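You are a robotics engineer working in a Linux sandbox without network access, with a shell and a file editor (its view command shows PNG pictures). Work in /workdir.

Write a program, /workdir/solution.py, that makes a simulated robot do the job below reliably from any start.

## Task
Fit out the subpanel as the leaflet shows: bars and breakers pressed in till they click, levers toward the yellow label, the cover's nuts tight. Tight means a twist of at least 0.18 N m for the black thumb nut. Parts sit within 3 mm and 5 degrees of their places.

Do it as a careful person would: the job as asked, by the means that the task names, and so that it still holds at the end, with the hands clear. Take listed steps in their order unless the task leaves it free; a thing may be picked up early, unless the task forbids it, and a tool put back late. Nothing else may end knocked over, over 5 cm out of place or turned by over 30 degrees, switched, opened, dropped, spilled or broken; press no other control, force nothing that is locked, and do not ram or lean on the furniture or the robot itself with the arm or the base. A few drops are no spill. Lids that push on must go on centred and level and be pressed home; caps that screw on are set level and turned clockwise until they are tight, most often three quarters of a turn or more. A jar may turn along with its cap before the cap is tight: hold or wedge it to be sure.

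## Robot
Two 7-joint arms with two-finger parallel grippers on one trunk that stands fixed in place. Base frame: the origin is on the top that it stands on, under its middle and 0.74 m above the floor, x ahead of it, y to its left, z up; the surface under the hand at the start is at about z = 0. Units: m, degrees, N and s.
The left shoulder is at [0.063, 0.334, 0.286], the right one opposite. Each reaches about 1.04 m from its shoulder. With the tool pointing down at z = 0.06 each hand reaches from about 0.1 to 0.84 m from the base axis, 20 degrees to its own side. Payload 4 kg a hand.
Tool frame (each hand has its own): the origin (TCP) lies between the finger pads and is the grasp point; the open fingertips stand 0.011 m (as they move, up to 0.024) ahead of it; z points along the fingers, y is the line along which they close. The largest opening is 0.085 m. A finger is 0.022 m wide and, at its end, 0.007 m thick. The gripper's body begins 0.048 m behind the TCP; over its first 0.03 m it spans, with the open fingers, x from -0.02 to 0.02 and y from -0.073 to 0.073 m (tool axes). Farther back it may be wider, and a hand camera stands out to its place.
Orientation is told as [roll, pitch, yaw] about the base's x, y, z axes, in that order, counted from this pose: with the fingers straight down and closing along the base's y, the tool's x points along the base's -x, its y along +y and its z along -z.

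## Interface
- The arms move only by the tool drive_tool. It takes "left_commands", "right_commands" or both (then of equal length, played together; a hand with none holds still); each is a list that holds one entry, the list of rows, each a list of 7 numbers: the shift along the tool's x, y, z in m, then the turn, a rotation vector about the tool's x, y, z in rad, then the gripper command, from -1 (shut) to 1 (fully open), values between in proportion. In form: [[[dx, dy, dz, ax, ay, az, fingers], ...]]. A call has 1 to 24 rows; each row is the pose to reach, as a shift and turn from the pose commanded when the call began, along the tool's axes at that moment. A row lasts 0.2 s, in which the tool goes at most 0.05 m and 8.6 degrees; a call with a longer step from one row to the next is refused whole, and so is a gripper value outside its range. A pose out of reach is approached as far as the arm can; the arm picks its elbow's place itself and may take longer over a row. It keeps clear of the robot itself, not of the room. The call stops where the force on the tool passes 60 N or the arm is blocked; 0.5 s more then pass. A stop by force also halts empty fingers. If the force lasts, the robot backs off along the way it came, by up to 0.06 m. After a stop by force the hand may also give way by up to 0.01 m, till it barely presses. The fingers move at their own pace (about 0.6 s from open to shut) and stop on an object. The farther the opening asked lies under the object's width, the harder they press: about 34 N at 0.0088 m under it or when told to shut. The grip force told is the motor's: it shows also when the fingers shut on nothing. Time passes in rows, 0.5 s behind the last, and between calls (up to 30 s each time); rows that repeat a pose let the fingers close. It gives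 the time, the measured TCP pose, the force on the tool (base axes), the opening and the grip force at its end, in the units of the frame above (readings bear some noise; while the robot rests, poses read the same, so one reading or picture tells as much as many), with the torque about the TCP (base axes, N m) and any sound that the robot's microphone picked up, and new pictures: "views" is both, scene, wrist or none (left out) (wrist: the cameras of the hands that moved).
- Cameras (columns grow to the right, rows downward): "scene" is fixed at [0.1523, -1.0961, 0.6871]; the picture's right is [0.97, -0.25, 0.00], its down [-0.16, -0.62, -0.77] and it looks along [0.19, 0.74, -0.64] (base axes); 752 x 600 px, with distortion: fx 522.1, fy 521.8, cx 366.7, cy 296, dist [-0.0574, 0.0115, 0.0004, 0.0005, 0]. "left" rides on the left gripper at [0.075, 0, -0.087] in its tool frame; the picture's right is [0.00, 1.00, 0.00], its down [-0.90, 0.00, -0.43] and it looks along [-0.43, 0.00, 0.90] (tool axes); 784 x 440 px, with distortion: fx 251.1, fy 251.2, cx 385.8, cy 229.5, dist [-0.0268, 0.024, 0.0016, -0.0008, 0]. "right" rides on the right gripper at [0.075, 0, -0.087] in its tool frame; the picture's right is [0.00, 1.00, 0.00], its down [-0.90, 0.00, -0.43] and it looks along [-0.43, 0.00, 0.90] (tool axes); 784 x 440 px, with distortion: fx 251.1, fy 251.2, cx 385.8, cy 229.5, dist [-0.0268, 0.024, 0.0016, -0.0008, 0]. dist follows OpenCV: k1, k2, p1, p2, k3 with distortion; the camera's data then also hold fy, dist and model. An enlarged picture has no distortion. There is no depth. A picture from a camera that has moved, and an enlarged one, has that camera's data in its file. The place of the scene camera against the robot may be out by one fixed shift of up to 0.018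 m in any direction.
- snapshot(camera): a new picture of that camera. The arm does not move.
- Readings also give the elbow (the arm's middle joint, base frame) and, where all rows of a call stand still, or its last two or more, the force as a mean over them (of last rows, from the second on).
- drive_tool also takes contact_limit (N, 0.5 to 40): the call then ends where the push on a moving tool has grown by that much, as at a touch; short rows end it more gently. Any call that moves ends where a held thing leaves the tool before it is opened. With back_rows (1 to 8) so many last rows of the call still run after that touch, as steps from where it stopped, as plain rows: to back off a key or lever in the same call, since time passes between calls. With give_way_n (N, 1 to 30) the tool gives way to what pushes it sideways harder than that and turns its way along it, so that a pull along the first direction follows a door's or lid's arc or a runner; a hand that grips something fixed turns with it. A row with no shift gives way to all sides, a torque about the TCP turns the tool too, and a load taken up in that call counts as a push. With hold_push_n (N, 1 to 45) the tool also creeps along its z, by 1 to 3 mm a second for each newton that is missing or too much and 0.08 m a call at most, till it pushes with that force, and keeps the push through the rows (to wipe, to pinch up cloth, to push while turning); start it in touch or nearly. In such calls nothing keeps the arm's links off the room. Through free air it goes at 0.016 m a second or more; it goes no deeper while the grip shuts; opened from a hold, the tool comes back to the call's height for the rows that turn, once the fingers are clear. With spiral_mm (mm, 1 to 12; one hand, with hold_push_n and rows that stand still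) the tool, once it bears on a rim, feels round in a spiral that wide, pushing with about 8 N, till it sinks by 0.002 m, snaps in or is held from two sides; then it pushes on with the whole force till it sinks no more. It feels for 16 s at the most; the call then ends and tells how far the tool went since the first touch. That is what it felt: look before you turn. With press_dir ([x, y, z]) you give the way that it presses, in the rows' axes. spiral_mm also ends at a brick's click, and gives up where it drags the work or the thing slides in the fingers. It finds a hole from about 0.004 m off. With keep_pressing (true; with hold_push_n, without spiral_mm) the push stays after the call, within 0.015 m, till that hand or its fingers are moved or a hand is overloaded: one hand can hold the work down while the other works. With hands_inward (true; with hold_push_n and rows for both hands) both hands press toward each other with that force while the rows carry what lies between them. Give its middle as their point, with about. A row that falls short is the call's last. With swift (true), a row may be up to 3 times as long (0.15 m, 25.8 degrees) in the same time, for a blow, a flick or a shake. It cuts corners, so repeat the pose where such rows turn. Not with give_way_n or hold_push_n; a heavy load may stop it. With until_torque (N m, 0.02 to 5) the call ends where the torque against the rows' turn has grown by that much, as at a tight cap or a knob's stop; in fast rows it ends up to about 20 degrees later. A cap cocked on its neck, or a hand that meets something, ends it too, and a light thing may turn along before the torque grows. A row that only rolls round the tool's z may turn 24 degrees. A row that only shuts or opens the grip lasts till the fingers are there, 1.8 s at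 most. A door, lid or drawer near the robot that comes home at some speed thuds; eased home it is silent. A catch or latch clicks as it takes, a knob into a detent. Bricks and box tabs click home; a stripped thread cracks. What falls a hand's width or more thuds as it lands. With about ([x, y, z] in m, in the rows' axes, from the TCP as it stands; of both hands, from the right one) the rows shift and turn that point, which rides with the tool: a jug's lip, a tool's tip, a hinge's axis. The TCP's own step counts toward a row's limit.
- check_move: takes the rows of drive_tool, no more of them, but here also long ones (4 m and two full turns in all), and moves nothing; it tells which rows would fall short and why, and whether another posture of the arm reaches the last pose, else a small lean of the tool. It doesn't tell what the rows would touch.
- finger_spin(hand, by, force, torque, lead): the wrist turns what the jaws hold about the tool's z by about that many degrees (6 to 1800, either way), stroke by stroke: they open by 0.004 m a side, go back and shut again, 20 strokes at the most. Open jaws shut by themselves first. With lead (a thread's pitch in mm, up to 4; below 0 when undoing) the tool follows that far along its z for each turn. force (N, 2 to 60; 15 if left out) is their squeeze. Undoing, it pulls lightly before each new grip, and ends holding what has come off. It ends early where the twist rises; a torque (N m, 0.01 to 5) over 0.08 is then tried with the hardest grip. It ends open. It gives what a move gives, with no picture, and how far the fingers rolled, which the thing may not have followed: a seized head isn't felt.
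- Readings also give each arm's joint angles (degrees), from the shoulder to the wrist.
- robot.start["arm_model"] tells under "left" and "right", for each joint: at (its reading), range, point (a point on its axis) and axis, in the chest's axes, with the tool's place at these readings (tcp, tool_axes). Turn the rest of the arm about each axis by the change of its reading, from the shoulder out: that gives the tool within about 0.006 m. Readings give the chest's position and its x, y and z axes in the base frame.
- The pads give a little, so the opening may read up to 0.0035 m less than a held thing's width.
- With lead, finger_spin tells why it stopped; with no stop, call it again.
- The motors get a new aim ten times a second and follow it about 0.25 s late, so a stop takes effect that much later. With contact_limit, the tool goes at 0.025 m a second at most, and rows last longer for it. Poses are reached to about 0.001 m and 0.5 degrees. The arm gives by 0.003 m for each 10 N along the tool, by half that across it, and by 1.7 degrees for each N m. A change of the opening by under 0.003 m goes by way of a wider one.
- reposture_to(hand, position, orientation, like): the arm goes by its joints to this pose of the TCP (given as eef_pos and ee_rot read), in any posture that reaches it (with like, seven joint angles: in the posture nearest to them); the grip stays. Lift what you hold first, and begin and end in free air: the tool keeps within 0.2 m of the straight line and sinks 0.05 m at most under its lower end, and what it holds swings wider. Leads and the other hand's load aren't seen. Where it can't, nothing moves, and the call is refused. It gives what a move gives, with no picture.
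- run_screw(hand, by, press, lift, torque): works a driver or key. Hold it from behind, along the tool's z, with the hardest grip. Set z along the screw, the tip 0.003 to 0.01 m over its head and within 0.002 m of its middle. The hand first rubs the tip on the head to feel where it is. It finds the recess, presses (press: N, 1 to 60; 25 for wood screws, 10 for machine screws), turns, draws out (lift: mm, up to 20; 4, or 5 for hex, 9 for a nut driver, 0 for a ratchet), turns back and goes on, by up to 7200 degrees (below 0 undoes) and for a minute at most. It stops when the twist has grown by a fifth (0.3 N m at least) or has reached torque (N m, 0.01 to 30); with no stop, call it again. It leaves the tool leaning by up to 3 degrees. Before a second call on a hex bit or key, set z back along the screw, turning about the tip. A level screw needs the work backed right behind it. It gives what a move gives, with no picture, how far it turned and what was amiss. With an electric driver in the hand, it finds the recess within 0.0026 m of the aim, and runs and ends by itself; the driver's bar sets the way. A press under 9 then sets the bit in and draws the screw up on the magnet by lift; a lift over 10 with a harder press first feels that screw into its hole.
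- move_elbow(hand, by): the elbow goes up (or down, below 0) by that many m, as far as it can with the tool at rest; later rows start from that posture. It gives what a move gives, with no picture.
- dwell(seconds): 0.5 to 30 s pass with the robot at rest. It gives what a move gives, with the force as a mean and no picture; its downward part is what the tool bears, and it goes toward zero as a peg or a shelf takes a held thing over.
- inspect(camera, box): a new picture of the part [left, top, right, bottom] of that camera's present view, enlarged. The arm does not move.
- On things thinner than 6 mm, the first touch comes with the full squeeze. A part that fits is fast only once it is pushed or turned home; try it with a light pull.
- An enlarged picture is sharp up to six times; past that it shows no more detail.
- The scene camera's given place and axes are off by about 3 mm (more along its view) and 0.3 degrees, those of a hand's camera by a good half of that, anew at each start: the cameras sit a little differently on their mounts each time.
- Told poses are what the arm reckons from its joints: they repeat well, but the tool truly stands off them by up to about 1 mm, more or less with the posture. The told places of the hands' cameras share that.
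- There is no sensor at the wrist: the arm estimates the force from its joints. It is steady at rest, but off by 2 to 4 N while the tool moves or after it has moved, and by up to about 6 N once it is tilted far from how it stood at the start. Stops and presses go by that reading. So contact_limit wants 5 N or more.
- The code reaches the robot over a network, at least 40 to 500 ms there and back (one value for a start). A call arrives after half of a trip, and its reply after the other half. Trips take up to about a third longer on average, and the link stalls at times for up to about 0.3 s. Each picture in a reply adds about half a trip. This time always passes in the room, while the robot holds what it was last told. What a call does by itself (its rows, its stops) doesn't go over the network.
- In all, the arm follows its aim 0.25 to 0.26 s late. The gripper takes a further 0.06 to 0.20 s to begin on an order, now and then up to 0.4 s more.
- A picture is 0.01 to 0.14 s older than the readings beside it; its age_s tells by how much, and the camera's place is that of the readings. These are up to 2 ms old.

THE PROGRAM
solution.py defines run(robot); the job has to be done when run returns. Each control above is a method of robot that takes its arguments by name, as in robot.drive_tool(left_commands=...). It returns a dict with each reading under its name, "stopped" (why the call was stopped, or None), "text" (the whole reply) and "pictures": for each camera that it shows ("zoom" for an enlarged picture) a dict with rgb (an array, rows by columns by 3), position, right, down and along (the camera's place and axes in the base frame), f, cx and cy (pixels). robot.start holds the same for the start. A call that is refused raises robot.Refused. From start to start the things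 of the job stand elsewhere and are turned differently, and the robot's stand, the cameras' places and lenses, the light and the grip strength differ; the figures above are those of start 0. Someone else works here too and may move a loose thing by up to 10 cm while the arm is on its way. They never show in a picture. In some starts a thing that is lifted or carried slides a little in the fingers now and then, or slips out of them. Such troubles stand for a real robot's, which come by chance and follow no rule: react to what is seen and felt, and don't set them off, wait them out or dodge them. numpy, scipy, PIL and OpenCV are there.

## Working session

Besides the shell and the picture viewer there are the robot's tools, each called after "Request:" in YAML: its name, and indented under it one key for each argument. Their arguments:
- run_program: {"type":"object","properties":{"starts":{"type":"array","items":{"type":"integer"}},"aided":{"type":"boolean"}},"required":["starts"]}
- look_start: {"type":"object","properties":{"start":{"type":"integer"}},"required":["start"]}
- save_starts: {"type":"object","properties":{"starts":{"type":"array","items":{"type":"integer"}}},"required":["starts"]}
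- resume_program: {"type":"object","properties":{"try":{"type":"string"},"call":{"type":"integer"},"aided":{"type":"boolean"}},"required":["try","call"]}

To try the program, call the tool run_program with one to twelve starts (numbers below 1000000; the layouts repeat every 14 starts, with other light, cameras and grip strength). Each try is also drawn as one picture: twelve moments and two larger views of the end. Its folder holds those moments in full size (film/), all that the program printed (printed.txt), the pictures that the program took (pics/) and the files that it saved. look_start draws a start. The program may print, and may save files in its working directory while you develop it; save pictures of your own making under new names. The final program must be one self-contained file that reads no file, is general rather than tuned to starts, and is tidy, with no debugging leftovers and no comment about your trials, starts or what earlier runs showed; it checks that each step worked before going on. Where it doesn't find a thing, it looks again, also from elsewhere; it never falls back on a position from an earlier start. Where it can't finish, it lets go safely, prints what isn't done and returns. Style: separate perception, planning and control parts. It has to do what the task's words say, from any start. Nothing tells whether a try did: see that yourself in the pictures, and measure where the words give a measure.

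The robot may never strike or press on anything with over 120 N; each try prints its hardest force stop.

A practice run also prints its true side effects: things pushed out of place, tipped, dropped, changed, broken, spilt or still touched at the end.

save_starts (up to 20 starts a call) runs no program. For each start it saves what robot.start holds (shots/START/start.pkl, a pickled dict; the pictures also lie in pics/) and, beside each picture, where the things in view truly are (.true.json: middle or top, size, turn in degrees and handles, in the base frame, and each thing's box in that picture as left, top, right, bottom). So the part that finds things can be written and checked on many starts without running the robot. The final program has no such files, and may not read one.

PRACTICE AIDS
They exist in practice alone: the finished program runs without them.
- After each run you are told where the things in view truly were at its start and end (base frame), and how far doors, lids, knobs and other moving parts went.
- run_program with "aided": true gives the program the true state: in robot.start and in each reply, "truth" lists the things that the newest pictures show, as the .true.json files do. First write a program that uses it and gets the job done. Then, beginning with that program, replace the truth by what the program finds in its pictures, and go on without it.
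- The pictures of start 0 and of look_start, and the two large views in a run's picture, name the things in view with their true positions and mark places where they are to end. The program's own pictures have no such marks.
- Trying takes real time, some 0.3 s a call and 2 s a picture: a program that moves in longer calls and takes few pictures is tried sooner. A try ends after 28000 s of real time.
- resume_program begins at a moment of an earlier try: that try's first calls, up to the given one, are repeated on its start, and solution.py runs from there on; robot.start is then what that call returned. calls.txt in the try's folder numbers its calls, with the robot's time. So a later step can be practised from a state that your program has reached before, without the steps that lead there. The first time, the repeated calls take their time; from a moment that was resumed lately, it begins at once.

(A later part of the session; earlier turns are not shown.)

View /tmp/scenes1.png

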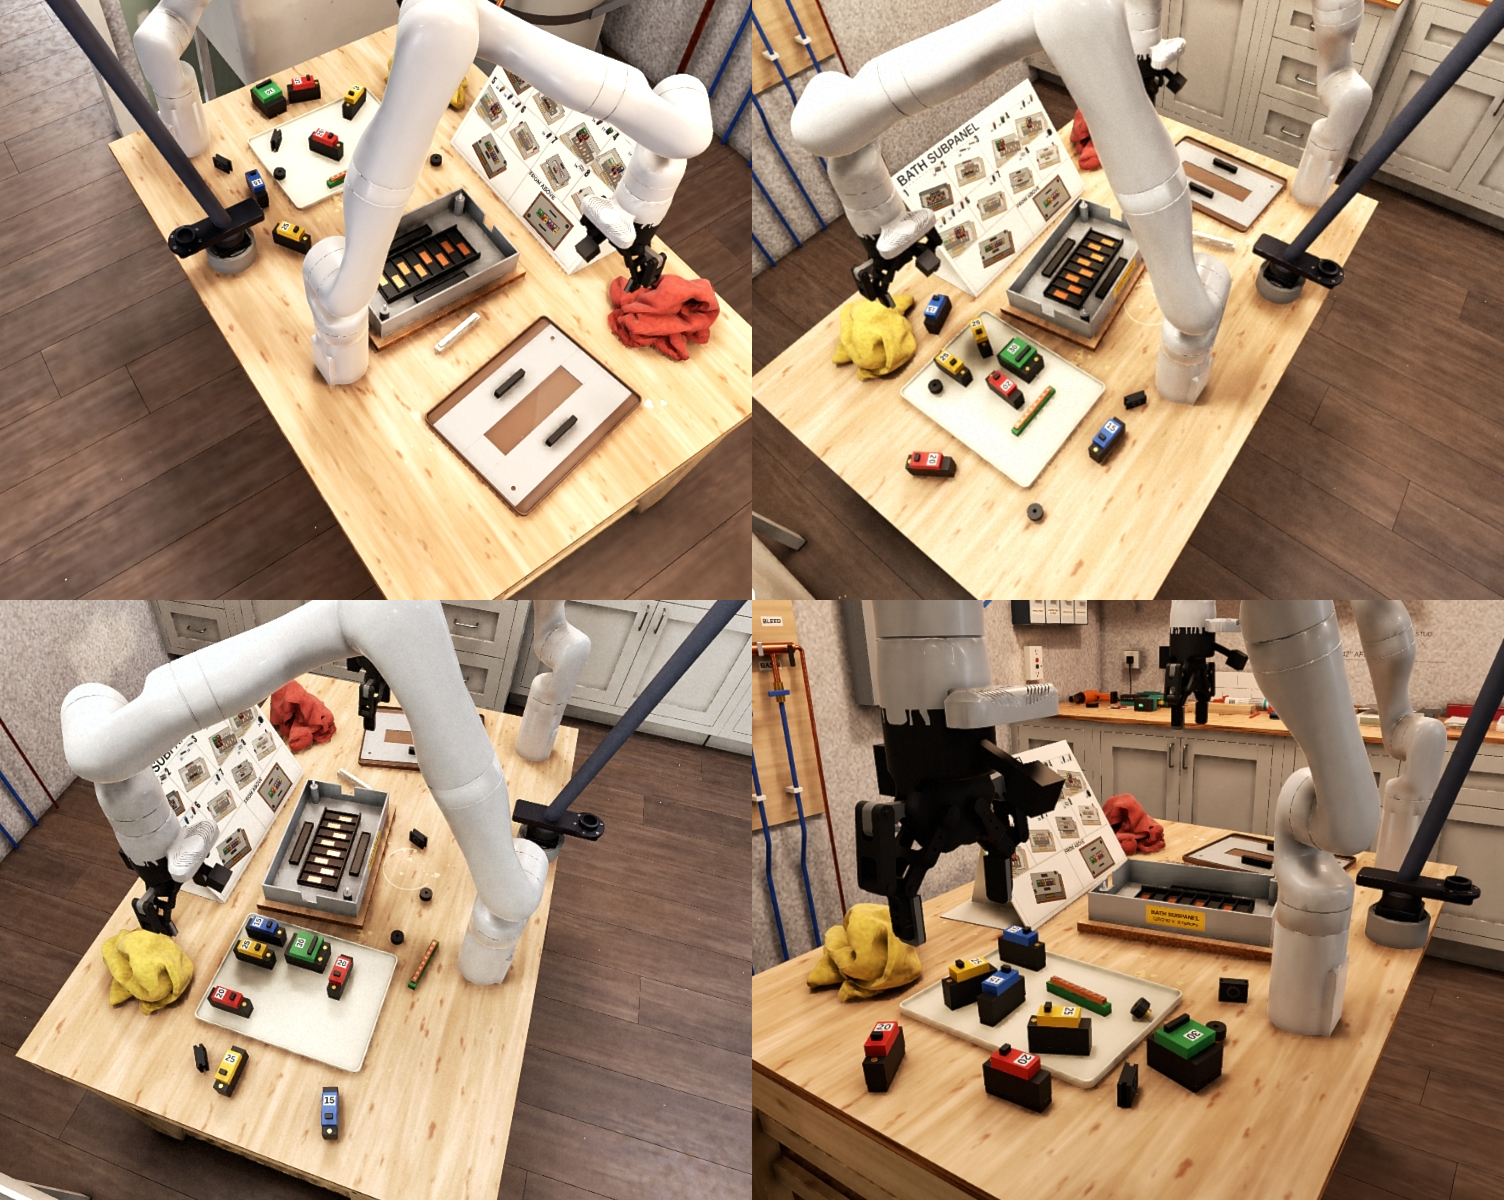

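View /tmp/scenes2.png

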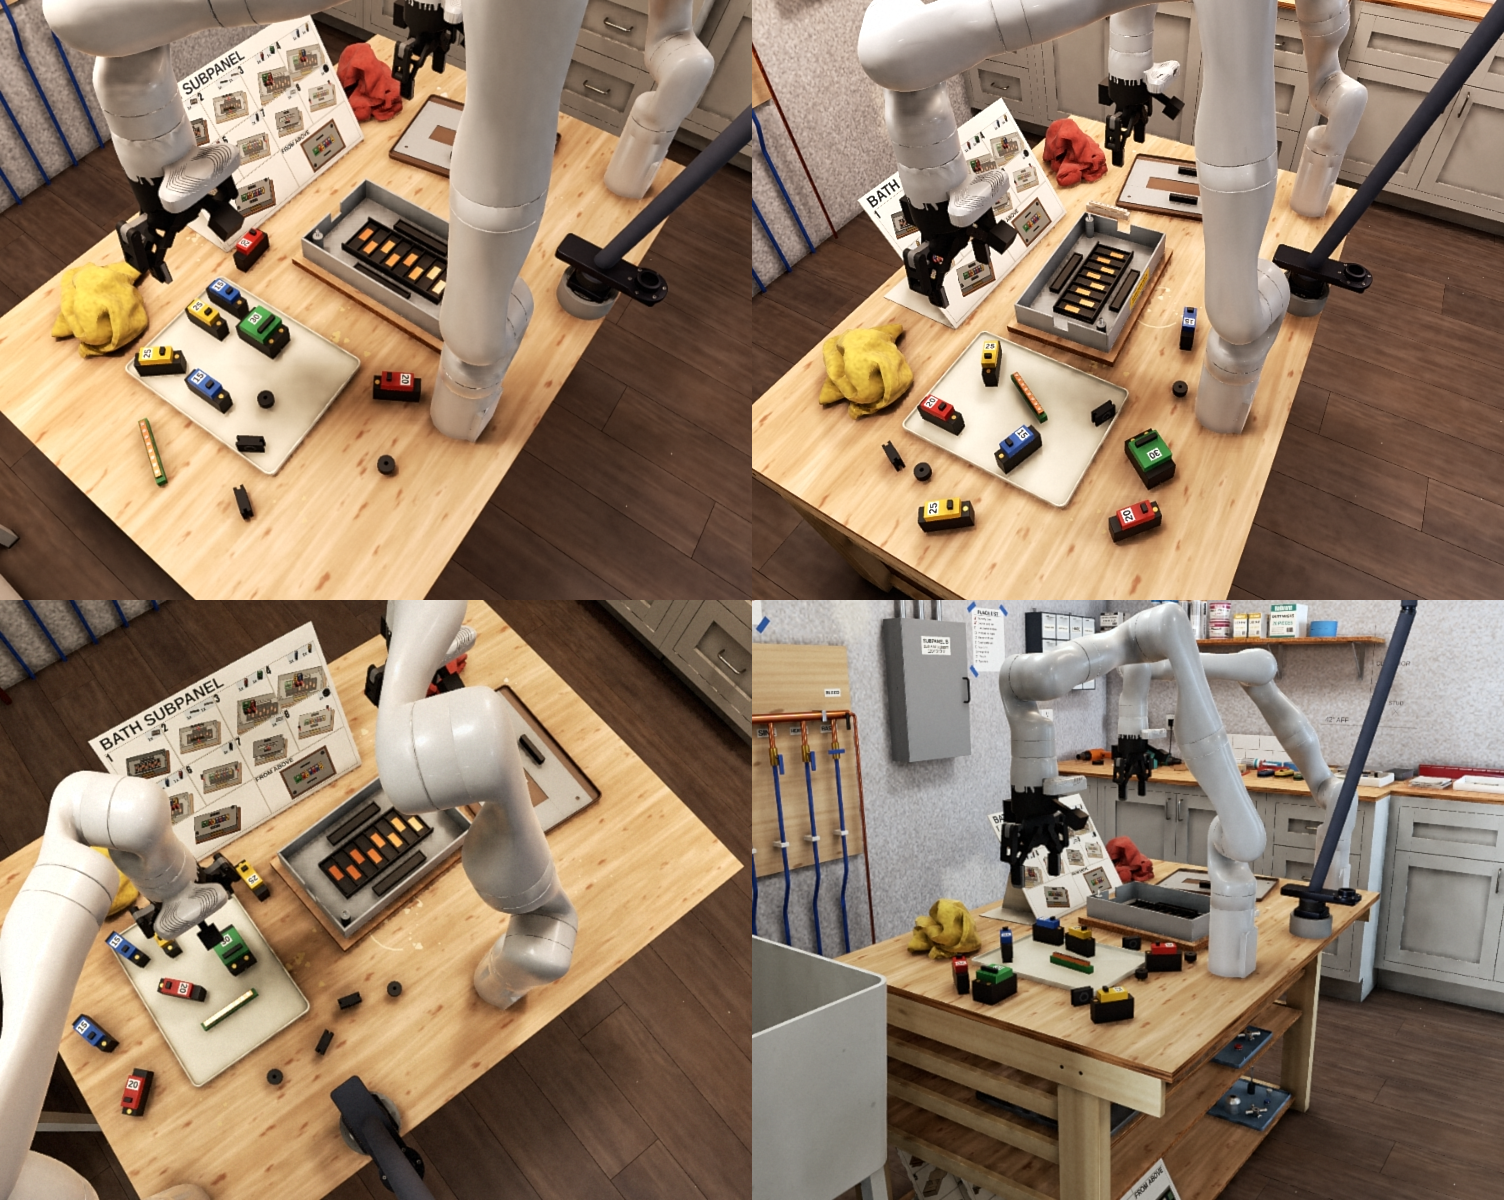

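View /tmp/scenes3.png

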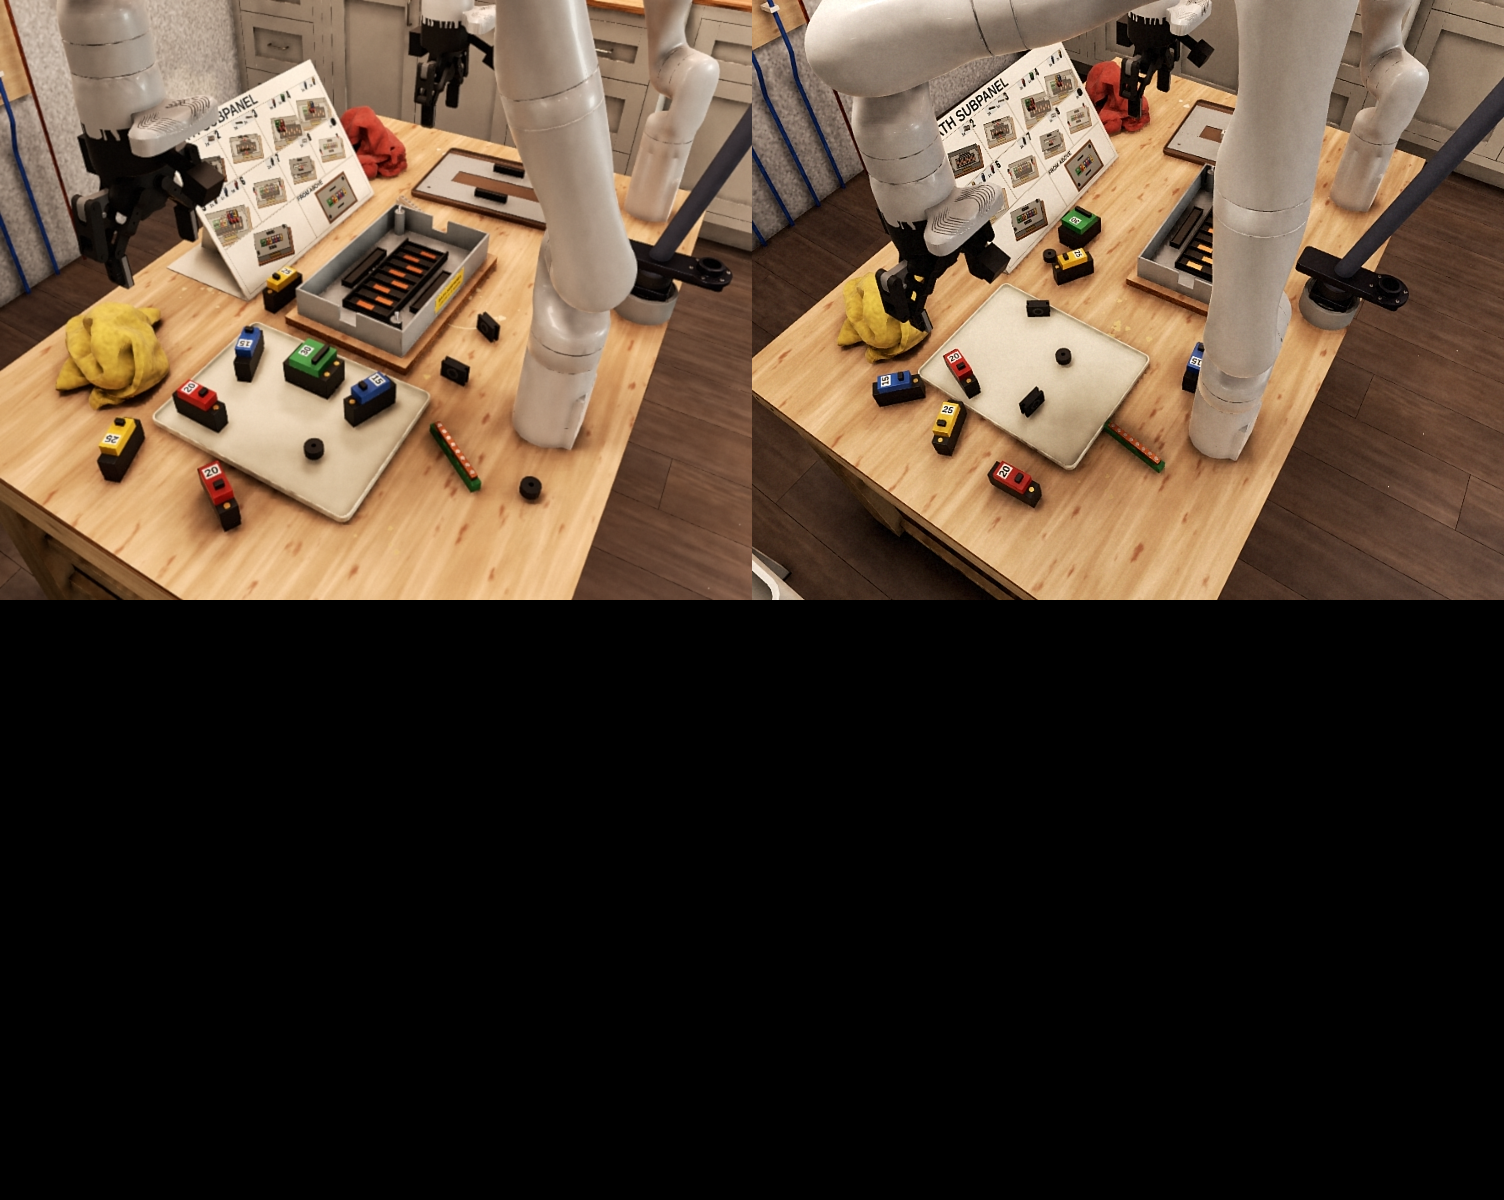

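```bash
mkdir -p /workdir/dev; cd /workdir; cat > dev/base.py <<'EOF'
import math, pickle, time
import numpy as np, cv2
from scipy.spatial.transform import Rotation as Rot
R0 = np.diag([-1.0, 1.0, -1.0])
def rpy(r, p, y):
    return Rot.from_euler('xyz', [r, p, y], degrees=True).as_matrix() @ R0
def to_rpy(R):
    return Rot.from_matrix(R @ R0).as_euler('xyz', degrees=True)
class Arm:
    def __init__(s, robot, name):
        s.robot, s.name = robot, name
        s.last = robot.start
        s.p = np.array(robot.start[name + '_eef_pos']); s.R = rpy(*robot.start[name + '_ee_rot']); s.g = 1.0
    def meas(s):
        return np.array(s.last[s.name + '_eef_pos']), rpy(*s.last[s.name + '_ee_rot'])
    def sync(s):
        s.p, s.R = s.meas()
    def go(s, p=None, R=None, g=None, step=0.04, astep=7.5, views='none', hold=0, **kw):
        p = s.p if p is None else np.array(p, float); R = s.R if R is None else R
        if g is not None: s.g = g
        rv = Rot.from_matrix(s.R.T @ R).as_rotvec()
        n = max(1, math.ceil(np.linalg.norm(p - s.p) / step), math.ceil(np.degrees(np.linalg.norm(rv)) / astep))
        poses = [(s.p + (p - s.p) * i / n, s.R @ Rot.from_rotvec(rv * i / n).as_matrix()) for i in range(1, n + 1)]
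        poses += [poses[-1]] * hold
        while poses:
            part, poses = poses[:24], poses[24:]
            rows = [[*map(float, s.R.T @ (q - s.p)), *map(float, Rot.from_matrix(s.R.T @ Q).as_rotvec()), float(s.g)] for q, Q in part]
            r = s.robot.drive_tool(**{s.name + '_commands': [rows]}, views=views if not poses else 'none', **kw)
            s.last = r
            if r['stopped']:
                s.sync(); break
            s.p, s.R = part[-1]
        return r
def save(name, pic):
    pickle.dump(pic, open(name + '.pkl', 'wb'))
    cv2.imwrite(name + '.png', pic['rgb'][..., ::-1])
EOF
cat dev/base.py > solution.py; cat >> solution.py <<'EOF'
def run(robot):
    A = Arm(robot, 'right')
    r = A.go([0.45, 0.17, 0.33], rpy(0, -25, 0), views='wrist')
    print(r['text'])
    save('leaf', r['pictures']['right'])
    for i, b in enumerate([[200, 30, 400, 180], [380, 30, 580, 180], [200, 140, 400, 290], [380, 140, 580, 290]]):
        z = robot.inspect(camera='right', box=b)
        print({k: (v.shape if k == 'rgb' else v) for k, v in z['pictures']['zoom'].items()})
        save('leafz%d' % i, z['pictures']['zoom'])
    print(z['text'], z.keys())
EOF
```

```text
(no output)
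```

Request:
run_program:
  starts: [3]

```text
start 3: the program ran to its end; ended at 2 s after 5 calls; force stops 0; side effects: none; picture: runs/002_start3/film.png
truly, at the start (base frame, m): subpanel housing middle [0.346, 0.22, 0.044], turned -91.0 degrees; cable grommet middle [0.043, 0.603, 0.015], turned -112.0 degrees; cable grommet middle [0.126, 0.213, 0.015], turned 173.0 degrees; subpanel cover middle [0.287, -0.211, 0.015], turned 2.0 degrees; green double breaker middle [0.33, 0.478, 0.037], turned -90.0 degrees; red breaker middle [0.239, 0.47, 0.037], turned 37.0 degrees; yellow breaker middle [0.425, 0.514, 0.037], turned -90.0 degrees; blue breaker middle [0.096, 0.521, 0.033], turned 68.0 degrees; red breaker middle [0.4, 0.749, 0.033], turned 8.0 degrees; blue breaker middle [0.333, 0.555, 0.037], turned 176.0 degrees; yellow breaker middle [0.328, 0.735, 0.033], turned 75.0 degrees; white neutral bar middle [0.189, -0.015, 0.012], turned 160.0 degrees; green ground bar middle [0.206, 0.703, 0.012], turned 143.0 degrees; black thumb nut middle [0.189, 0.609, 0.015], turned 88.0 degrees; black thumb nut middle [0.153, 0.413, 0.011], turned 159.0 degrees; subpanel leaflet middle [0.59, 0.168, 0.133], turned -89.0 degrees
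truly, at the end (base frame, m): subpanel housing middle [0.346, 0.22, 0.044], turned -91.0 degrees; cable grommet middle [0.043, 0.603, 0.015], turned -112.0 degrees; cable grommet middle [0.126, 0.213, 0.015], turned 173.0 degrees; subpanel cover middle [0.287, -0.211, 0.015], turned 2.0 degrees; green double breaker middle [0.33, 0.478, 0.037], turned -90.0 degrees; red breaker middle [0.239, 0.47, 0.037], turned 37.0 degrees; yellow breaker middle [0.425, 0.514, 0.037], turned -90.0 degrees; blue breaker middle [0.096, 0.521, 0.033], turned 68.0 degrees; red breaker middle [0.4, 0.749, 0.033], turned 8.0 degrees; blue breaker middle [0.333, 0.555, 0.037], turned 176.0 degrees; yellow breaker middle [0.328, 0.735, 0.033], turned 75.0 degrees; white neutral bar middle [0.189, -0.015, 0.012], turned 160.0 degrees; green ground bar middle [0.206, 0.703, 0.012], turned 143.0 degrees; black thumb nut middle [0.189, 0.609, 0.015], turned 88.0 degrees; black thumb nut middle [0.153, 0.413, 0.011], turned 159.0 degrees; subpanel leaflet middle [0.59, 0.168, 0.133], turned -89.0 degrees
time_s: 1.4
left_eef_pos: [0.0643, 0.8012, 0.2894]
left_ee_rot: [0.1, 0.0, 0.1]
left_force: [0.9, -0.7, 1.6]
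left_ft_torque: [0.09, 0.16, -0.06]
left_gripper_width: 0.0853
left_finger_force: 0.0
left_joint angles: [-81.2, 23.2, 12.9, 80.8, -5.2, 76.6, -85.9]
left_elbow: [0.0799, 0.496, 0.672]
right_eef_pos: [0.45, 0.17, 0.3301]
right_ee_rot: [0.0, -24.7, 0.1]
right_force: [-0.3, -0.1, 0.8]
right_ft_torque: [-0.18, -0.32, -0.09]
right_gripper_width: 0.0853
right_finger_force: 0.0
right_joint angles: [64.8, 36.3, 5.5, 56.1, 18.7, 75.9, 116.6]
right_elbow: [0.1711, -0.1058, 0.6241]
right joints allow a turn about the tool's z of: [330.0, -70.0]
chest position: [0.0002, -0.0, 0.2858]
chest axes: [[1.0, 0.0, 0.0], [0.0, 1.0, 0.0], [0.0, 0.0, 1.0]]
{'position': array([0.3455, 0.1701, 0.377 ]), 'right': array([-0.0036,  1.    ,  0.0022]), 'down': array([6.401e-01, 7.000e-04, 7.682e-01]), 'along': array([ 0.7682,  0.0043, -0.6401]), 'f': 732.1, 'cx': 643.3, 'cy': 588.0, 'age_s': 0.112, 'rgb': (443, 784, 3)}
{'position': array([0.3454, 0.17  , 0.377 ]), 'right': array([-0.004 ,  1.    ,  0.0027]), 'down': array([6.397e-01, 5.000e-04, 7.686e-01]), 'along': array([ 0.7686,  0.0049, -0.6397]), 'f': 732.1, 'cx': 114.5, 'cy': 587.7, 'age_s': 0.105, 'rgb': (443, 784, 3)}
{'position': array([0.3454, 0.1699, 0.377 ]), 'right': array([-0.0041,  1.    ,  0.0029]), 'down': array([6.396e-01, 4.000e-04, 7.687e-01]), 'along': array([ 0.7687,  0.0051, -0.6395]), 'f': 737.9, 'cx': 645.7, 'cy': 265.5, 'age_s': 0.109, 'rgb': (443, 784, 3)}
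{'position': array([0.3454, 0.1699, 0.3771]), 'right': array([-0.0041,  1.    ,  0.0031]), 'down': array([6.396e-01, 2.000e-04, 7.687e-01]), 'along': array([ 0.7687,  0.0052, -0.6396]), 'f': 736.2, 'cx': 112.9, 'cy': 265.4, 'age_s': 0.112, 'rgb': (443, 784, 3)}
2.93 times; it has an f, cx and cy of its own dict_keys(['stopped', 'text', '2.93 times; it has an f, cx and cy of its own', 'pictures'])
```

```bash
cd /workdir; ls -R runs | head -60; cat runs/002_start3/calls.txt
```

```text
runs:
002_start3

runs/002_start3:
calls.txt
film
film.png
leaf.pkl
leaf.png
leafz0.pkl
leafz0.png
leafz1.pkl
leafz1.png
leafz2.pkl
leafz2.png
leafz3.pkl
leafz3.png
pics
printed.txt
solution.py

runs/002_start3/film:
00_0s.png
01_0s.png
02_0s.png
03_0s.png
04_0s.png
05_0s.png
06_2s.png
07_2s.png
08_2s.png
09_2s.png
10_2s.png
11_2s.png

runs/002_start3/pics:
000_left.json
000_left.png
000_right.json
000_right.png
000_scene.json
000_scene.png
001_right.json
001_right.png
002_zoom.json
002_zoom.png
003_zoom.json
003_zoom.png
004_zoom.json
004_zoom.png
005_zoom.json
005_zoom.png
1 1.4 s drive_tool
2 1.6 s inspect
3 1.7 s inspect
4 1.9 s inspect
5 2.1 s inspect
```

View /workdir/runs/002_start3/leaf.png

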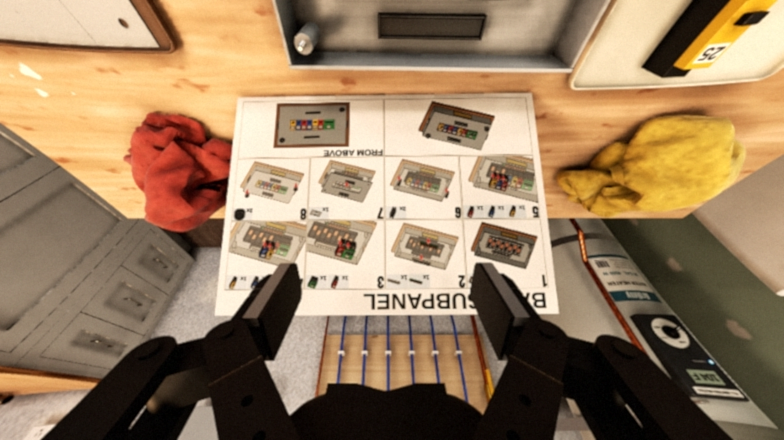

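```bash
cd /workdir; cat dev/base.py > solution.py; cat >> solution.py <<'EOF'
def run(robot):
    A = Arm(robot, 'right')
    r = A.go([0.45, 0.17, 0.33], rpy(0, -32, 0), views='wrist', hold=2)
    save('leaf', r['pictures']['right'])
    r = A.go([0.47, 0.17, 0.30], rpy(0, -40, 0), views='wrist', hold=2)
    save('leaf2', r['pictures']['right'])
    pic = r['pictures']['right']
    def proj(P):
        d = np.array(P) - pic['position']
        z = d @ pic['along']
        return pic['cx'] + pic['f'] * (d @ pic['right']) / z, pic['cy'] + pic['f'] * (d @ pic['down']) / z
    k = 0
    for (x, z) in [(0.635, 0.195), (0.585, 0.125), (0.53, 0.05)]:
        for y in [0.32, 0.22, 0.12, 0.02]:
            u, v = proj([x, y, z])
            zz = robot.inspect(camera='right', box=[int(u - 75), max(0,int(v - 48)), int(u + 75), max(0,int(v - 48)) + 96])
            save('cell%02d' % k, zz['pictures']['zoom']); k += 1
EOF
```

```text
(no output)
```

Request:
run_program:
  starts: [3]

```text
start 3: the program ran to its end; ended at 5 s after 14 calls; force stops 0; side effects: none; picture: runs/003_start3/film.png
truly, at the start (base frame, m): subpanel housing middle [0.346, 0.22, 0.044], turned -91.0 degrees; cable grommet middle [0.043, 0.603, 0.015], turned -112.0 degrees; cable grommet middle [0.126, 0.213, 0.015], turned 173.0 degrees; subpanel cover middle [0.287, -0.211, 0.015], turned 2.0 degrees; green double breaker middle [0.33, 0.478, 0.037], turned -90.0 degrees; red breaker middle [0.239, 0.47, 0.037], turned 37.0 degrees; yellow breaker middle [0.425, 0.514, 0.037], turned -90.0 degrees; blue breaker middle [0.096, 0.521, 0.033], turned 68.0 degrees; red breaker middle [0.4, 0.749, 0.033], turned 8.0 degrees; blue breaker middle [0.333, 0.555, 0.037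], turned 176.0 degrees; yellow breaker middle [0.328, 0.735, 0.033], turned 75.0 degrees; white neutral bar middle [0.189, -0.015, 0.012], turned 160.0 degrees; green ground bar middle [0.206, 0.703, 0.012], turned 143.0 degrees; black thumb nut middle [0.189, 0.609, 0.015], turned 88.0 degrees; black thumb nut middle [0.153, 0.413, 0.011], turned 159.0 degrees; subpanel leaflet middle [0.59, 0.168, 0.133], turned -89.0 degrees
truly, at the end (base frame, m): subpanel housing middle [0.346, 0.22, 0.044], turned -91.0 degrees; cable grommet middle [0.043, 0.603, 0.015], turned -112.0 degrees; cable grommet middle [0.126, 0.213, 0.015], turned 173.0 degrees; subpanel cover middle [0.287, -0.211, 0.015], turned 2.0 degrees; green double breaker middle [0.33, 0.478, 0.037], turned -90.0 degrees; red breaker middle [0.239, 0.47, 0.037], turned 37.0 degrees; yellow breaker middle [0.425, 0.514, 0.037], turned -90.0 degrees; blue breaker middle [0.096, 0.521, 0.033], turned 68.0 degrees; red breaker middle [0.4, 0.749, 0.033], turned 8.0 degrees; blue breaker middle [0.333, 0.555, 0.037], turned 176.0 degrees; yellow breaker middle [0.328, 0.735, 0.033], turned 75.0 degrees; white neutral bar middle [0.189, -0.015, 0.012], turned 160.0 degrees; green ground bar middle [0.206, 0.703, 0.012], turned 143.0 degrees; black thumb nut middle [0.189, 0.609, 0.015], turned 88.0 degrees; black thumb nut middle [0.153, 0.413, 0.011], turned 159.0 degrees; subpanel leaflet middle [0.59, 0.168, 0.133], turned -89.0 degrees
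```

```bash
cd /workdir/runs; d=$(ls -d */ | tail -1); cd $d; python3 -c "
import cv2,numpy as np
ims=[cv2.imread('cell%02d.png'%k)[::-1,::-1] for k in range(12)]
print([i.shape for i in ims])
ims=[cv2.resize(i,(784,443)) for i in ims]
for r in range(3):
    a=ims[4*r:4*r+4]
    cv2.imwrite('/tmp/row%d.png'%r,np.vstack([np.hstack(a[:2]),np.hstack(a[2:])]))
"
```

```text
[(443, 784, 3), (443, 784, 3), (443, 784, 3), (443, 784, 3), (443, 784, 3), (443, 784, 3), (443, 784, 3), (443, 784, 3), (443, 784, 3), (443, 784, 3), (443, 784, 3), (443, 784, 3)]
```

View /tmp/row0.png

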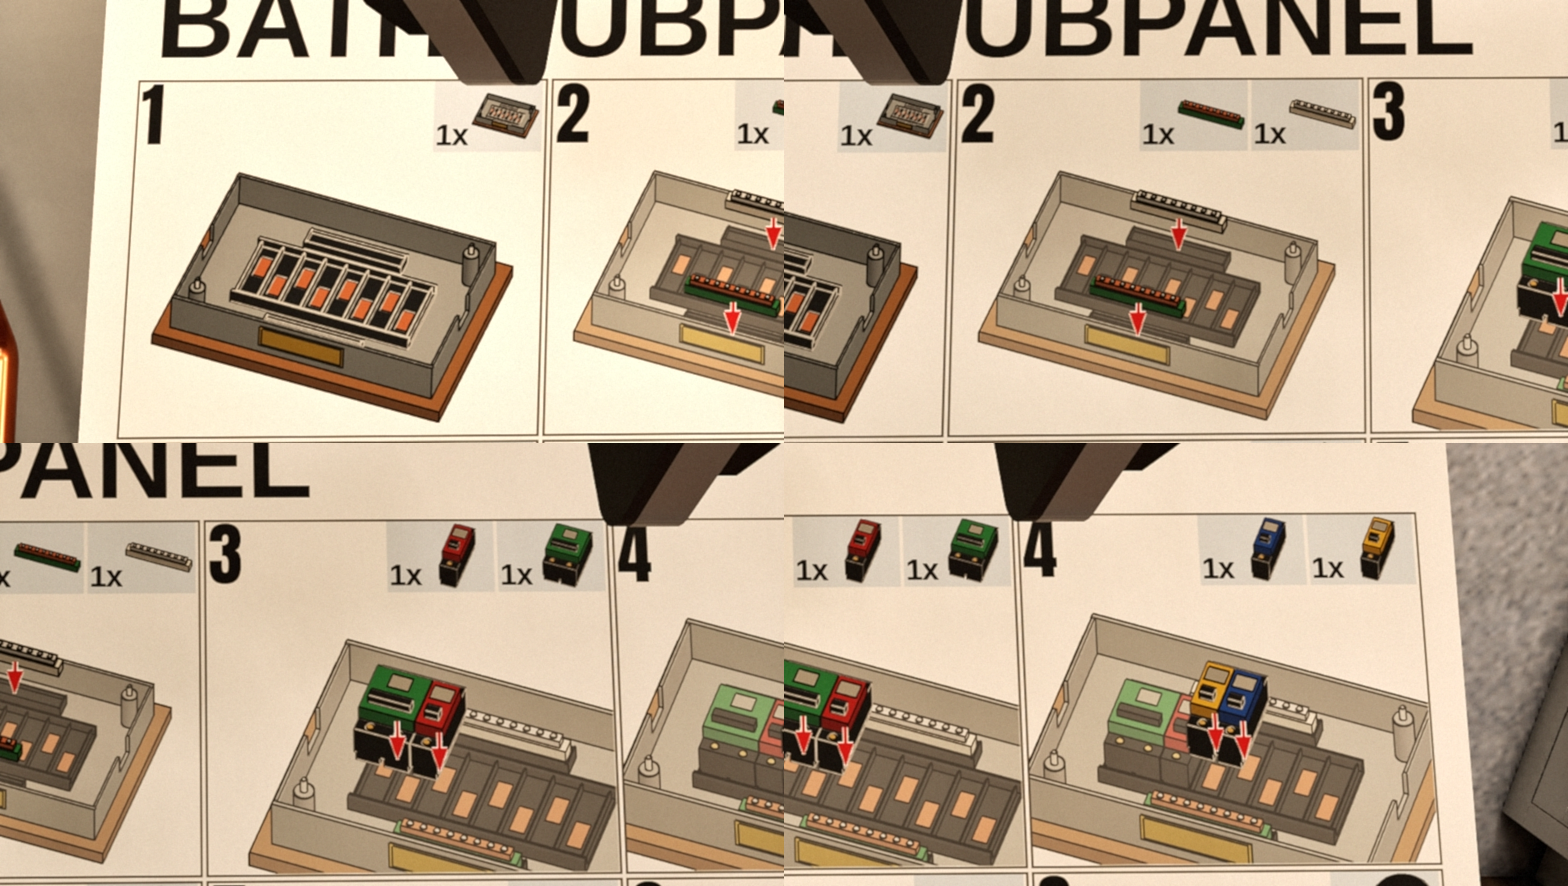

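View /tmp/row1.png

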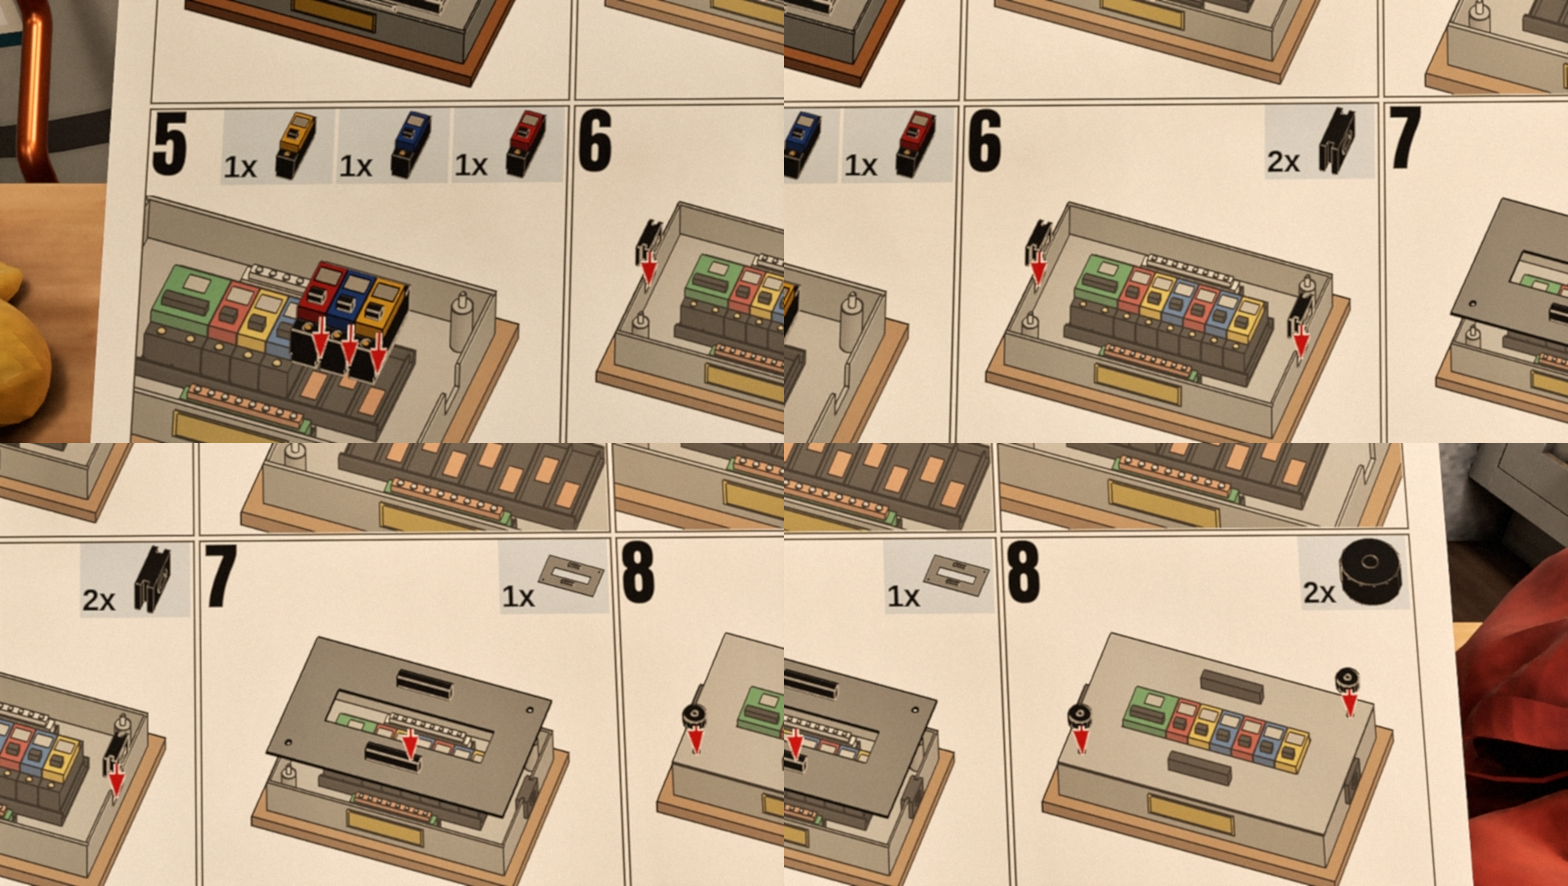

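View /tmp/row2.png

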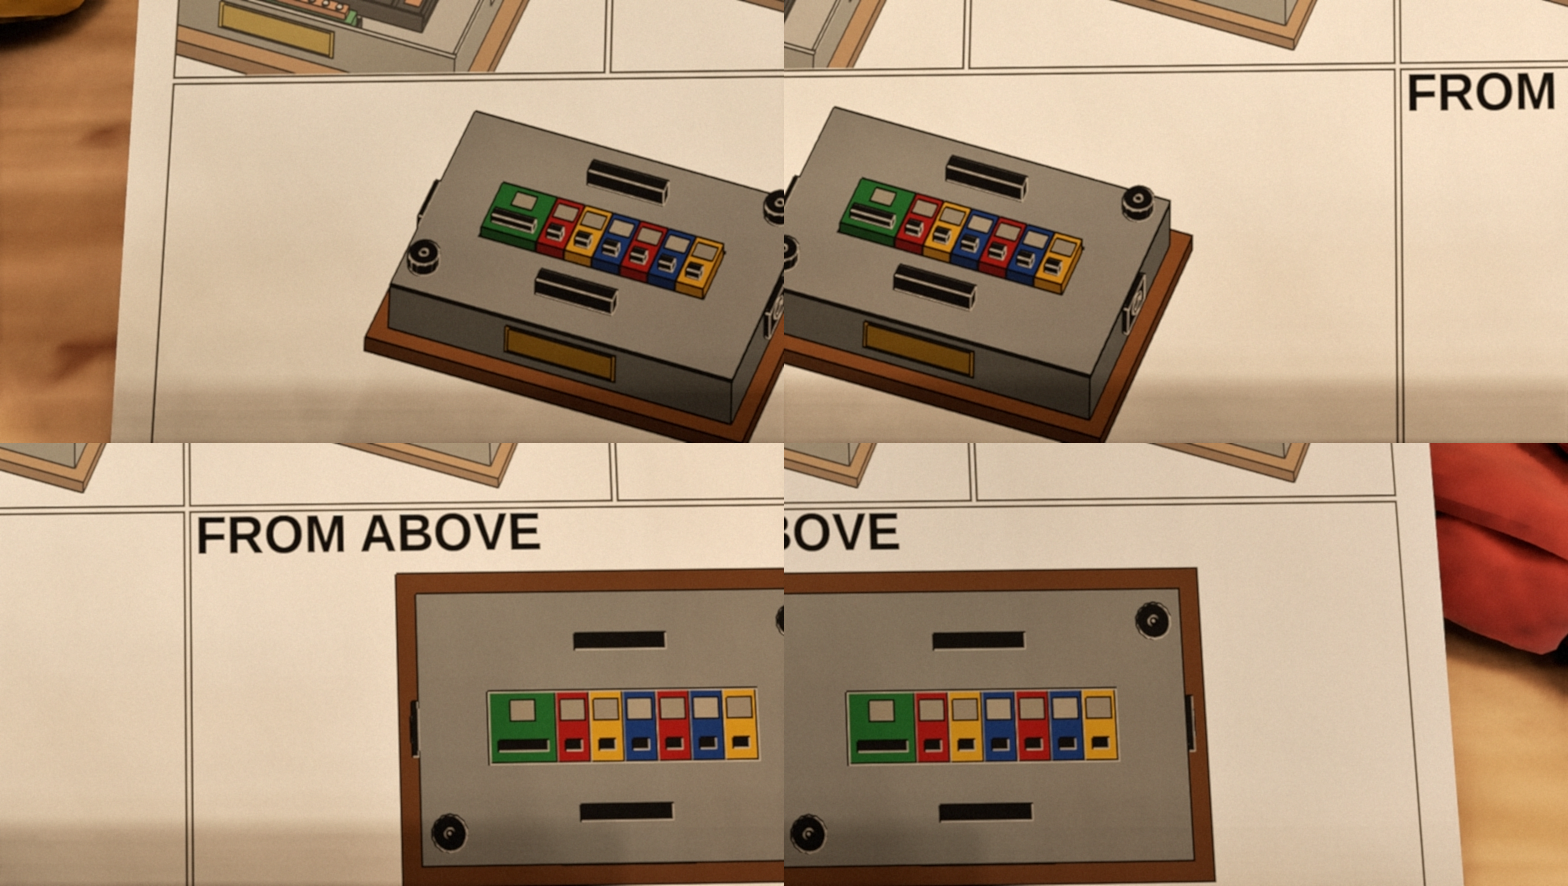

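```bash
cd /workdir; cat >> dev/base.py <<'EOF'
def proj(pic, P):
    d = np.atleast_2d(np.array(P, float)) - pic['position']
    z = d @ pic['along']
    x, y = (d @ pic['right']) / z, (d @ pic['down']) / z
    if 'dist' in pic:
        k1, k2, p1, p2, k3 = pic['dist']; r2 = x * x + y * y
        s = 1 + k1 * r2 + k2 * r2 ** 2 + k3 * r2 ** 3
        x, y = x * s + 2 * p1 * x * y + p2 * (r2 + 2 * x * x), y * s + p1 * (r2 + 2 * y * y) + 2 * p2 * x * y
    return np.stack([pic['cx'] + pic['f'] * x, pic['cy'] + pic.get('fy', pic['f']) * y], -1)
def wrist_cam(A):
    p, R = A.meas(); s = A.robot.start['pictures'][A.name]
    return dict(position=p + R @ [0.075, 0, -0.087], right=R @ [0, 1, 0], down=R @ [-0.903, 0, -0.429], along=R @ [-0.429, 0, 0.903], f=251.1, cx=385.8, cy=229.5)
def zoom(A, P, k, name):
    u, v = proj(wrist_cam(A), P)[0]
    w, h = 784 / k / 2, 440 / k / 2
    u = min(max(u, w), 784 - w); v = min(max(v, h), 440 - h)
    z = A.robot.inspect(camera=A.name, box=[int(u - w), int(v - h), int(u + w), int(v + h)])
    save(name, z['pictures']['zoom'])
    return z['pictures']['zoom']
EOF
cat dev/base.py > solution.py; cat >> solution.py <<'EOF'
def run(robot):
    A = Arm(robot, 'right'); L = Arm(robot, 'left')
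    H = np.array([0.346, 0.22, 0.03])
    r = A.go([0.42, 0.22, 0.20], rpy(0, 0, 0), views='wrist', hold=2)
    print(r['text'])
    zoom(A, H, 1.8, 'h0')
    for i, d in enumerate([(-0.05, 0.09), (0.05, 0.09), (-0.05, -0.09), (0.05, -0.09)]):
        zoom(A, H + [*d, 0], 3.3, 'h0_%d' % i)
    r = A.go([0.33, 0.14, 0.17], rpy(0, 0, 40), hold=3)
    zoom(A, H, 1.8, 'h1')
    zoom(A, H + [0, 0.14, 0.02], 5, 'h1_0')
    zoom(A, H + [0, 0.05, 0], 4, 'h1_1')
    r = A.go([0.346, 0.13, 0.17], rpy(0, 0, -90), hold=3)
    print(r['text'])
    zoom(A, H, 1.5, 'h2')
    zoom(A, H + [0, -0.14, 0.02], 3.5, 'h2_0')
    zoom(A, H + [0, -0.04, 0], 3, 'h2_1')
    r = A.go([0.36, -0.21, 0.22], rpy(0, 0, 0), hold=3)
    zoom(A, [0.287, -0.211, 0], 1.0, 'c0')
    r = A.go([0.287, -0.136, 0.22], rpy(0, 0, 90), hold=3)
    zoom(A, [0.287, -0.211, 0], 1.8, 'c1')
    r = A.go([0.287, -0.25, 0.12], rpy(0, 0, 90), hold=3)
    zoom(A, [0.287, -0.211, 0], 1.8, 'c2')
    r = A.go([0.264, -0.015, 0.12], rpy(0, 0, 0), hold=3)
    zoom(A, [0.189, -0.015, 0.02], 3, 'w0')
    r = A.go([0.22, -0.085, 0.08], rpy(0, 0, 60), hold=3)
    zoom(A, [0.189, -0.015, 0.012], 3, 'w1')
    A.go([0.3, -0.3, 0.3], rpy(0, 0, 0))
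    r = L.go([0.33, 0.55, 0.2], rpy(0, 0, 0), hold=3)
    print(r['text'])
    zoom(L, [0.33, 0.478, 0.05], 5, 'g0')
    zoom(L, [0.239, 0.47, 0.05], 5, 'r0')
    zoom(L, [0.333, 0.555, 0.05], 5, 'b0')
    zoom(L, [0.189, 0.609, 0.015], 6, 'n0')
    r = L.go([0.2, 0.65, 0.10], rpy(0, 0, 0), hold=3)
    zoom(L, [0.189, 0.609, 0.015], 6, 'n1')
    zoom(L, [0.333, 0.555, 0.035], 6, 'b1')
    zoom(L, [0.206, 0.703, 0.015], 3, 'gb1')
    r = L.go([0.12, 0.62, 0.10], rpy(0, 0, 0), hold=3)
    zoom(L, [0.043, 0.603, 0.015], 6, 'm0')
    zoom(L, [0.189, 0.609, 0.015], 6, 'n2')
    r = L.go([0.05, 0.67, 0.07], rpy(0, 0, -90), hold=3)
    print(r['text'])
    zoom(L, [0.043, 0.603, 0.015], 6, 'm1')
    zoom(L, [0.096, 0.521, 0.033], 6, 'b2')
EOF
```

```text
(no output)
```

Request:
run_program:
  starts: [3]

```text
start 3: the program ran to its end; ended at 43 s after 40 calls; force stops 0; side effects: none; picture: runs/004_start3/film.png
truly, at the start (base frame, m): subpanel housing middle [0.346, 0.22, 0.044], turned -91.0 degrees; cable grommet middle [0.043, 0.603, 0.015], turned -112.0 degrees; cable grommet middle [0.126, 0.213, 0.015], turned 173.0 degrees; subpanel cover middle [0.287, -0.211, 0.015], turned 2.0 degrees; green double breaker middle [0.33, 0.478, 0.037], turned -90.0 degrees; red breaker middle [0.239, 0.47, 0.037], turned 37.0 degrees; yellow breaker middle [0.425, 0.514, 0.037], turned -90.0 degrees; blue breaker middle [0.096, 0.521, 0.033], turned 68.0 degrees; red breaker middle [0.4, 0.749, 0.033], turned 8.0 degrees; blue breaker middle [0.333, 0.555, 0.037], turned 176.0 degrees; yellow breaker middle [0.328, 0.735, 0.033], turned 75.0 degrees; white neutral bar middle [0.189, -0.015, 0.012], turned 160.0 degrees; green ground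 bar middle [0.206, 0.703, 0.012], turned 143.0 degrees; black thumb nut middle [0.189, 0.609, 0.015], turned 88.0 degrees; black thumb nut middle [0.153, 0.413, 0.011], turned 159.0 degrees; subpanel leaflet middle [0.59, 0.168, 0.133], turned -89.0 degrees
truly, at the end (base frame, m): subpanel housing middle [0.346, 0.22, 0.044], turned -91.0 degrees; cable grommet middle [0.043, 0.603, 0.015], turned -112.0 degrees; cable grommet middle [0.126, 0.213, 0.015], turned 173.0 degrees; subpanel cover middle [0.287, -0.211, 0.015], turned 2.0 degrees; green double breaker middle [0.33, 0.478, 0.037], turned -90.0 degrees; red breaker middle [0.239, 0.47, 0.037], turned 37.0 degrees; yellow breaker middle [0.425, 0.514, 0.037], turned -90.0 degrees; blue breaker middle [0.096, 0.521, 0.033], turned 68.0 degrees; red breaker middle [0.4, 0.749, 0.033], turned 8.0 degrees; blue breaker middle [0.333, 0.555, 0.037], turned 176.0 degrees; yellow breaker middle [0.328, 0.735, 0.033], turned 75.0 degrees; white neutral bar middle [0.189, -0.015, 0.012], turned 160.0 degrees; green ground bar middle [0.206, 0.703, 0.012], turned 143.0 degrees; black thumb nut middle [0.189, 0.609, 0.015], turned 88.0 degrees; black thumb nut middle [0.153, 0.413, 0.011], turned 159.0 degrees; brown cover tray middle [0.287, -0.211, 0.007], turned -88.0 degrees
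_pos: [0.0643, 0.8012, 0.2893]
left_ee_rot: [0.0, 0.0, 0.1]
left_force: [-0.6, -0.4, -1.0]
left_mean force: [-0.71, 0.07, -1.38]
left_ft_torque: [-0.06, -0.25, -0.06]
left_gripper_width: 0.0853
left_finger_force: 0.0
left_joint angles: [-81.2, 23.2, 12.9, 80.8, -5.2, 76.6, -85.8]
left_elbow: [0.0799, 0.496, 0.672]
right_eef_pos: [0.3457, 0.1301, 0.17]
right_ee_rot: [0.1, -0.1, -90.2]
right_force: [-0.9, 0.5, 1.5]
right_mean force: [-0.64, 0.16, 1.08]
right_ft_torque: [-0.15, -0.29, -0.14]
right_gripper_width: 0.0853
right_finger_force: 0.0
right_joint angles: [71.2, 39.0, 23.2, 78.6, -15.7, 65.6, 43.7]
right_elbow: [0.1521, -0.0791, 0.6111]
right joints allow a turn about the tool's z of: [250.0, -180.0]
chest position: [0.0002, -0.0, 0.2858]
chest axes: [[1.0, 0.0, 0.0], [0.0, 1.0, 0.0], [0.0, 0.0, 1.0]]
time_s: 33.6
left_eef_pos: [0.3296, 0.5502, 0.1996]
left_ee_rot: [0.0, 0.0, 0.1]
left_force: [0.2, 0.1, -0.8]
left_mean force: [0.01, -0.55, -0.66]
left_ft_torque: [-0.15, -0.01, 0.14]
left_gripper_width: 0.0853
left_finger_force: 0.1
left_joint angles: [-40.8, 13.1, -1.6, 113.3, 0.5, 53.6, -141.2]
left_elbow: [0.129, 0.396, 0.6959]
right_eef_pos: [0.2996, -0.2998, 0.3003]
right_ee_rot: [0.0, 0.0, 0.2]
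right_force: [-0.8, 0.6, 1.6]
right_mean force: [-0.85, 0.53, 1.51]
right_ft_torque: [-0.09, -0.28, -0.15]
right_gripper_width: 0.0853
right_finger_force: 0.1
right_joint angles: [-60.8, 44.8, -122.3, 113.9, 36.7, 93.3, 111.8]
right_elbow: [0.189, -0.5928, 0.5881]
left joints allow a turn about the tool's z of: [360.0, -40.0]
chest position: [0.0002, -0.0, 0.2858]
chest axes: [[1.0, 0.0, 0.0], [0.0, 1.0, 0.0], [0.0, 0.0, 1.0]]
time_s: 42.8
left_eef_pos: [0.0495, 0.67, 0.0697]
left_ee_rot: [0.0, -0.3, -89.9]
left_force: [-0.8, -0.6, -0.9]
left_mean force: [-1.03, -0.74, -0.59]
left_ft_torque: [0.18, -0.21, 0.04]
left_gripper_width: 0.0853
left_finger_force: 0.1
left_joint angles: [-107.7, 29.8, -21.0, 124.1, 21.1, 29.7, -19.4]
left_elbow: [-0.0081, 0.526, 0.6518]
right_eef_pos: [0.2996, -0.2998, 0.3003]
right_ee_rot: [-0.1, 0.0, 0.2]
right_force: [-0.3, 0.7, 1.4]
right_mean force: [-0.23, 0.61, 1.36]
right_ft_torque: [-0.12, -0.15, -0.14]
right_gripper_width: 0.0853
right_finger_force: 0.1
right_joint angles: [-60.8, 44.8, -122.3, 113.9, 36.7, 93.3, 111.8]
right_elbow: [0.189, -0.5928, 0.5881]
left joints allow a turn about the tool's z of: [250.0, -250.0]
chest position: [0.0002, -0.0, 0.2858]
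chest axes: [[1.0, 0.0, 0.0], [0.0, 1.0, 0.0], [0.0, 0.0, 1.0]]
```

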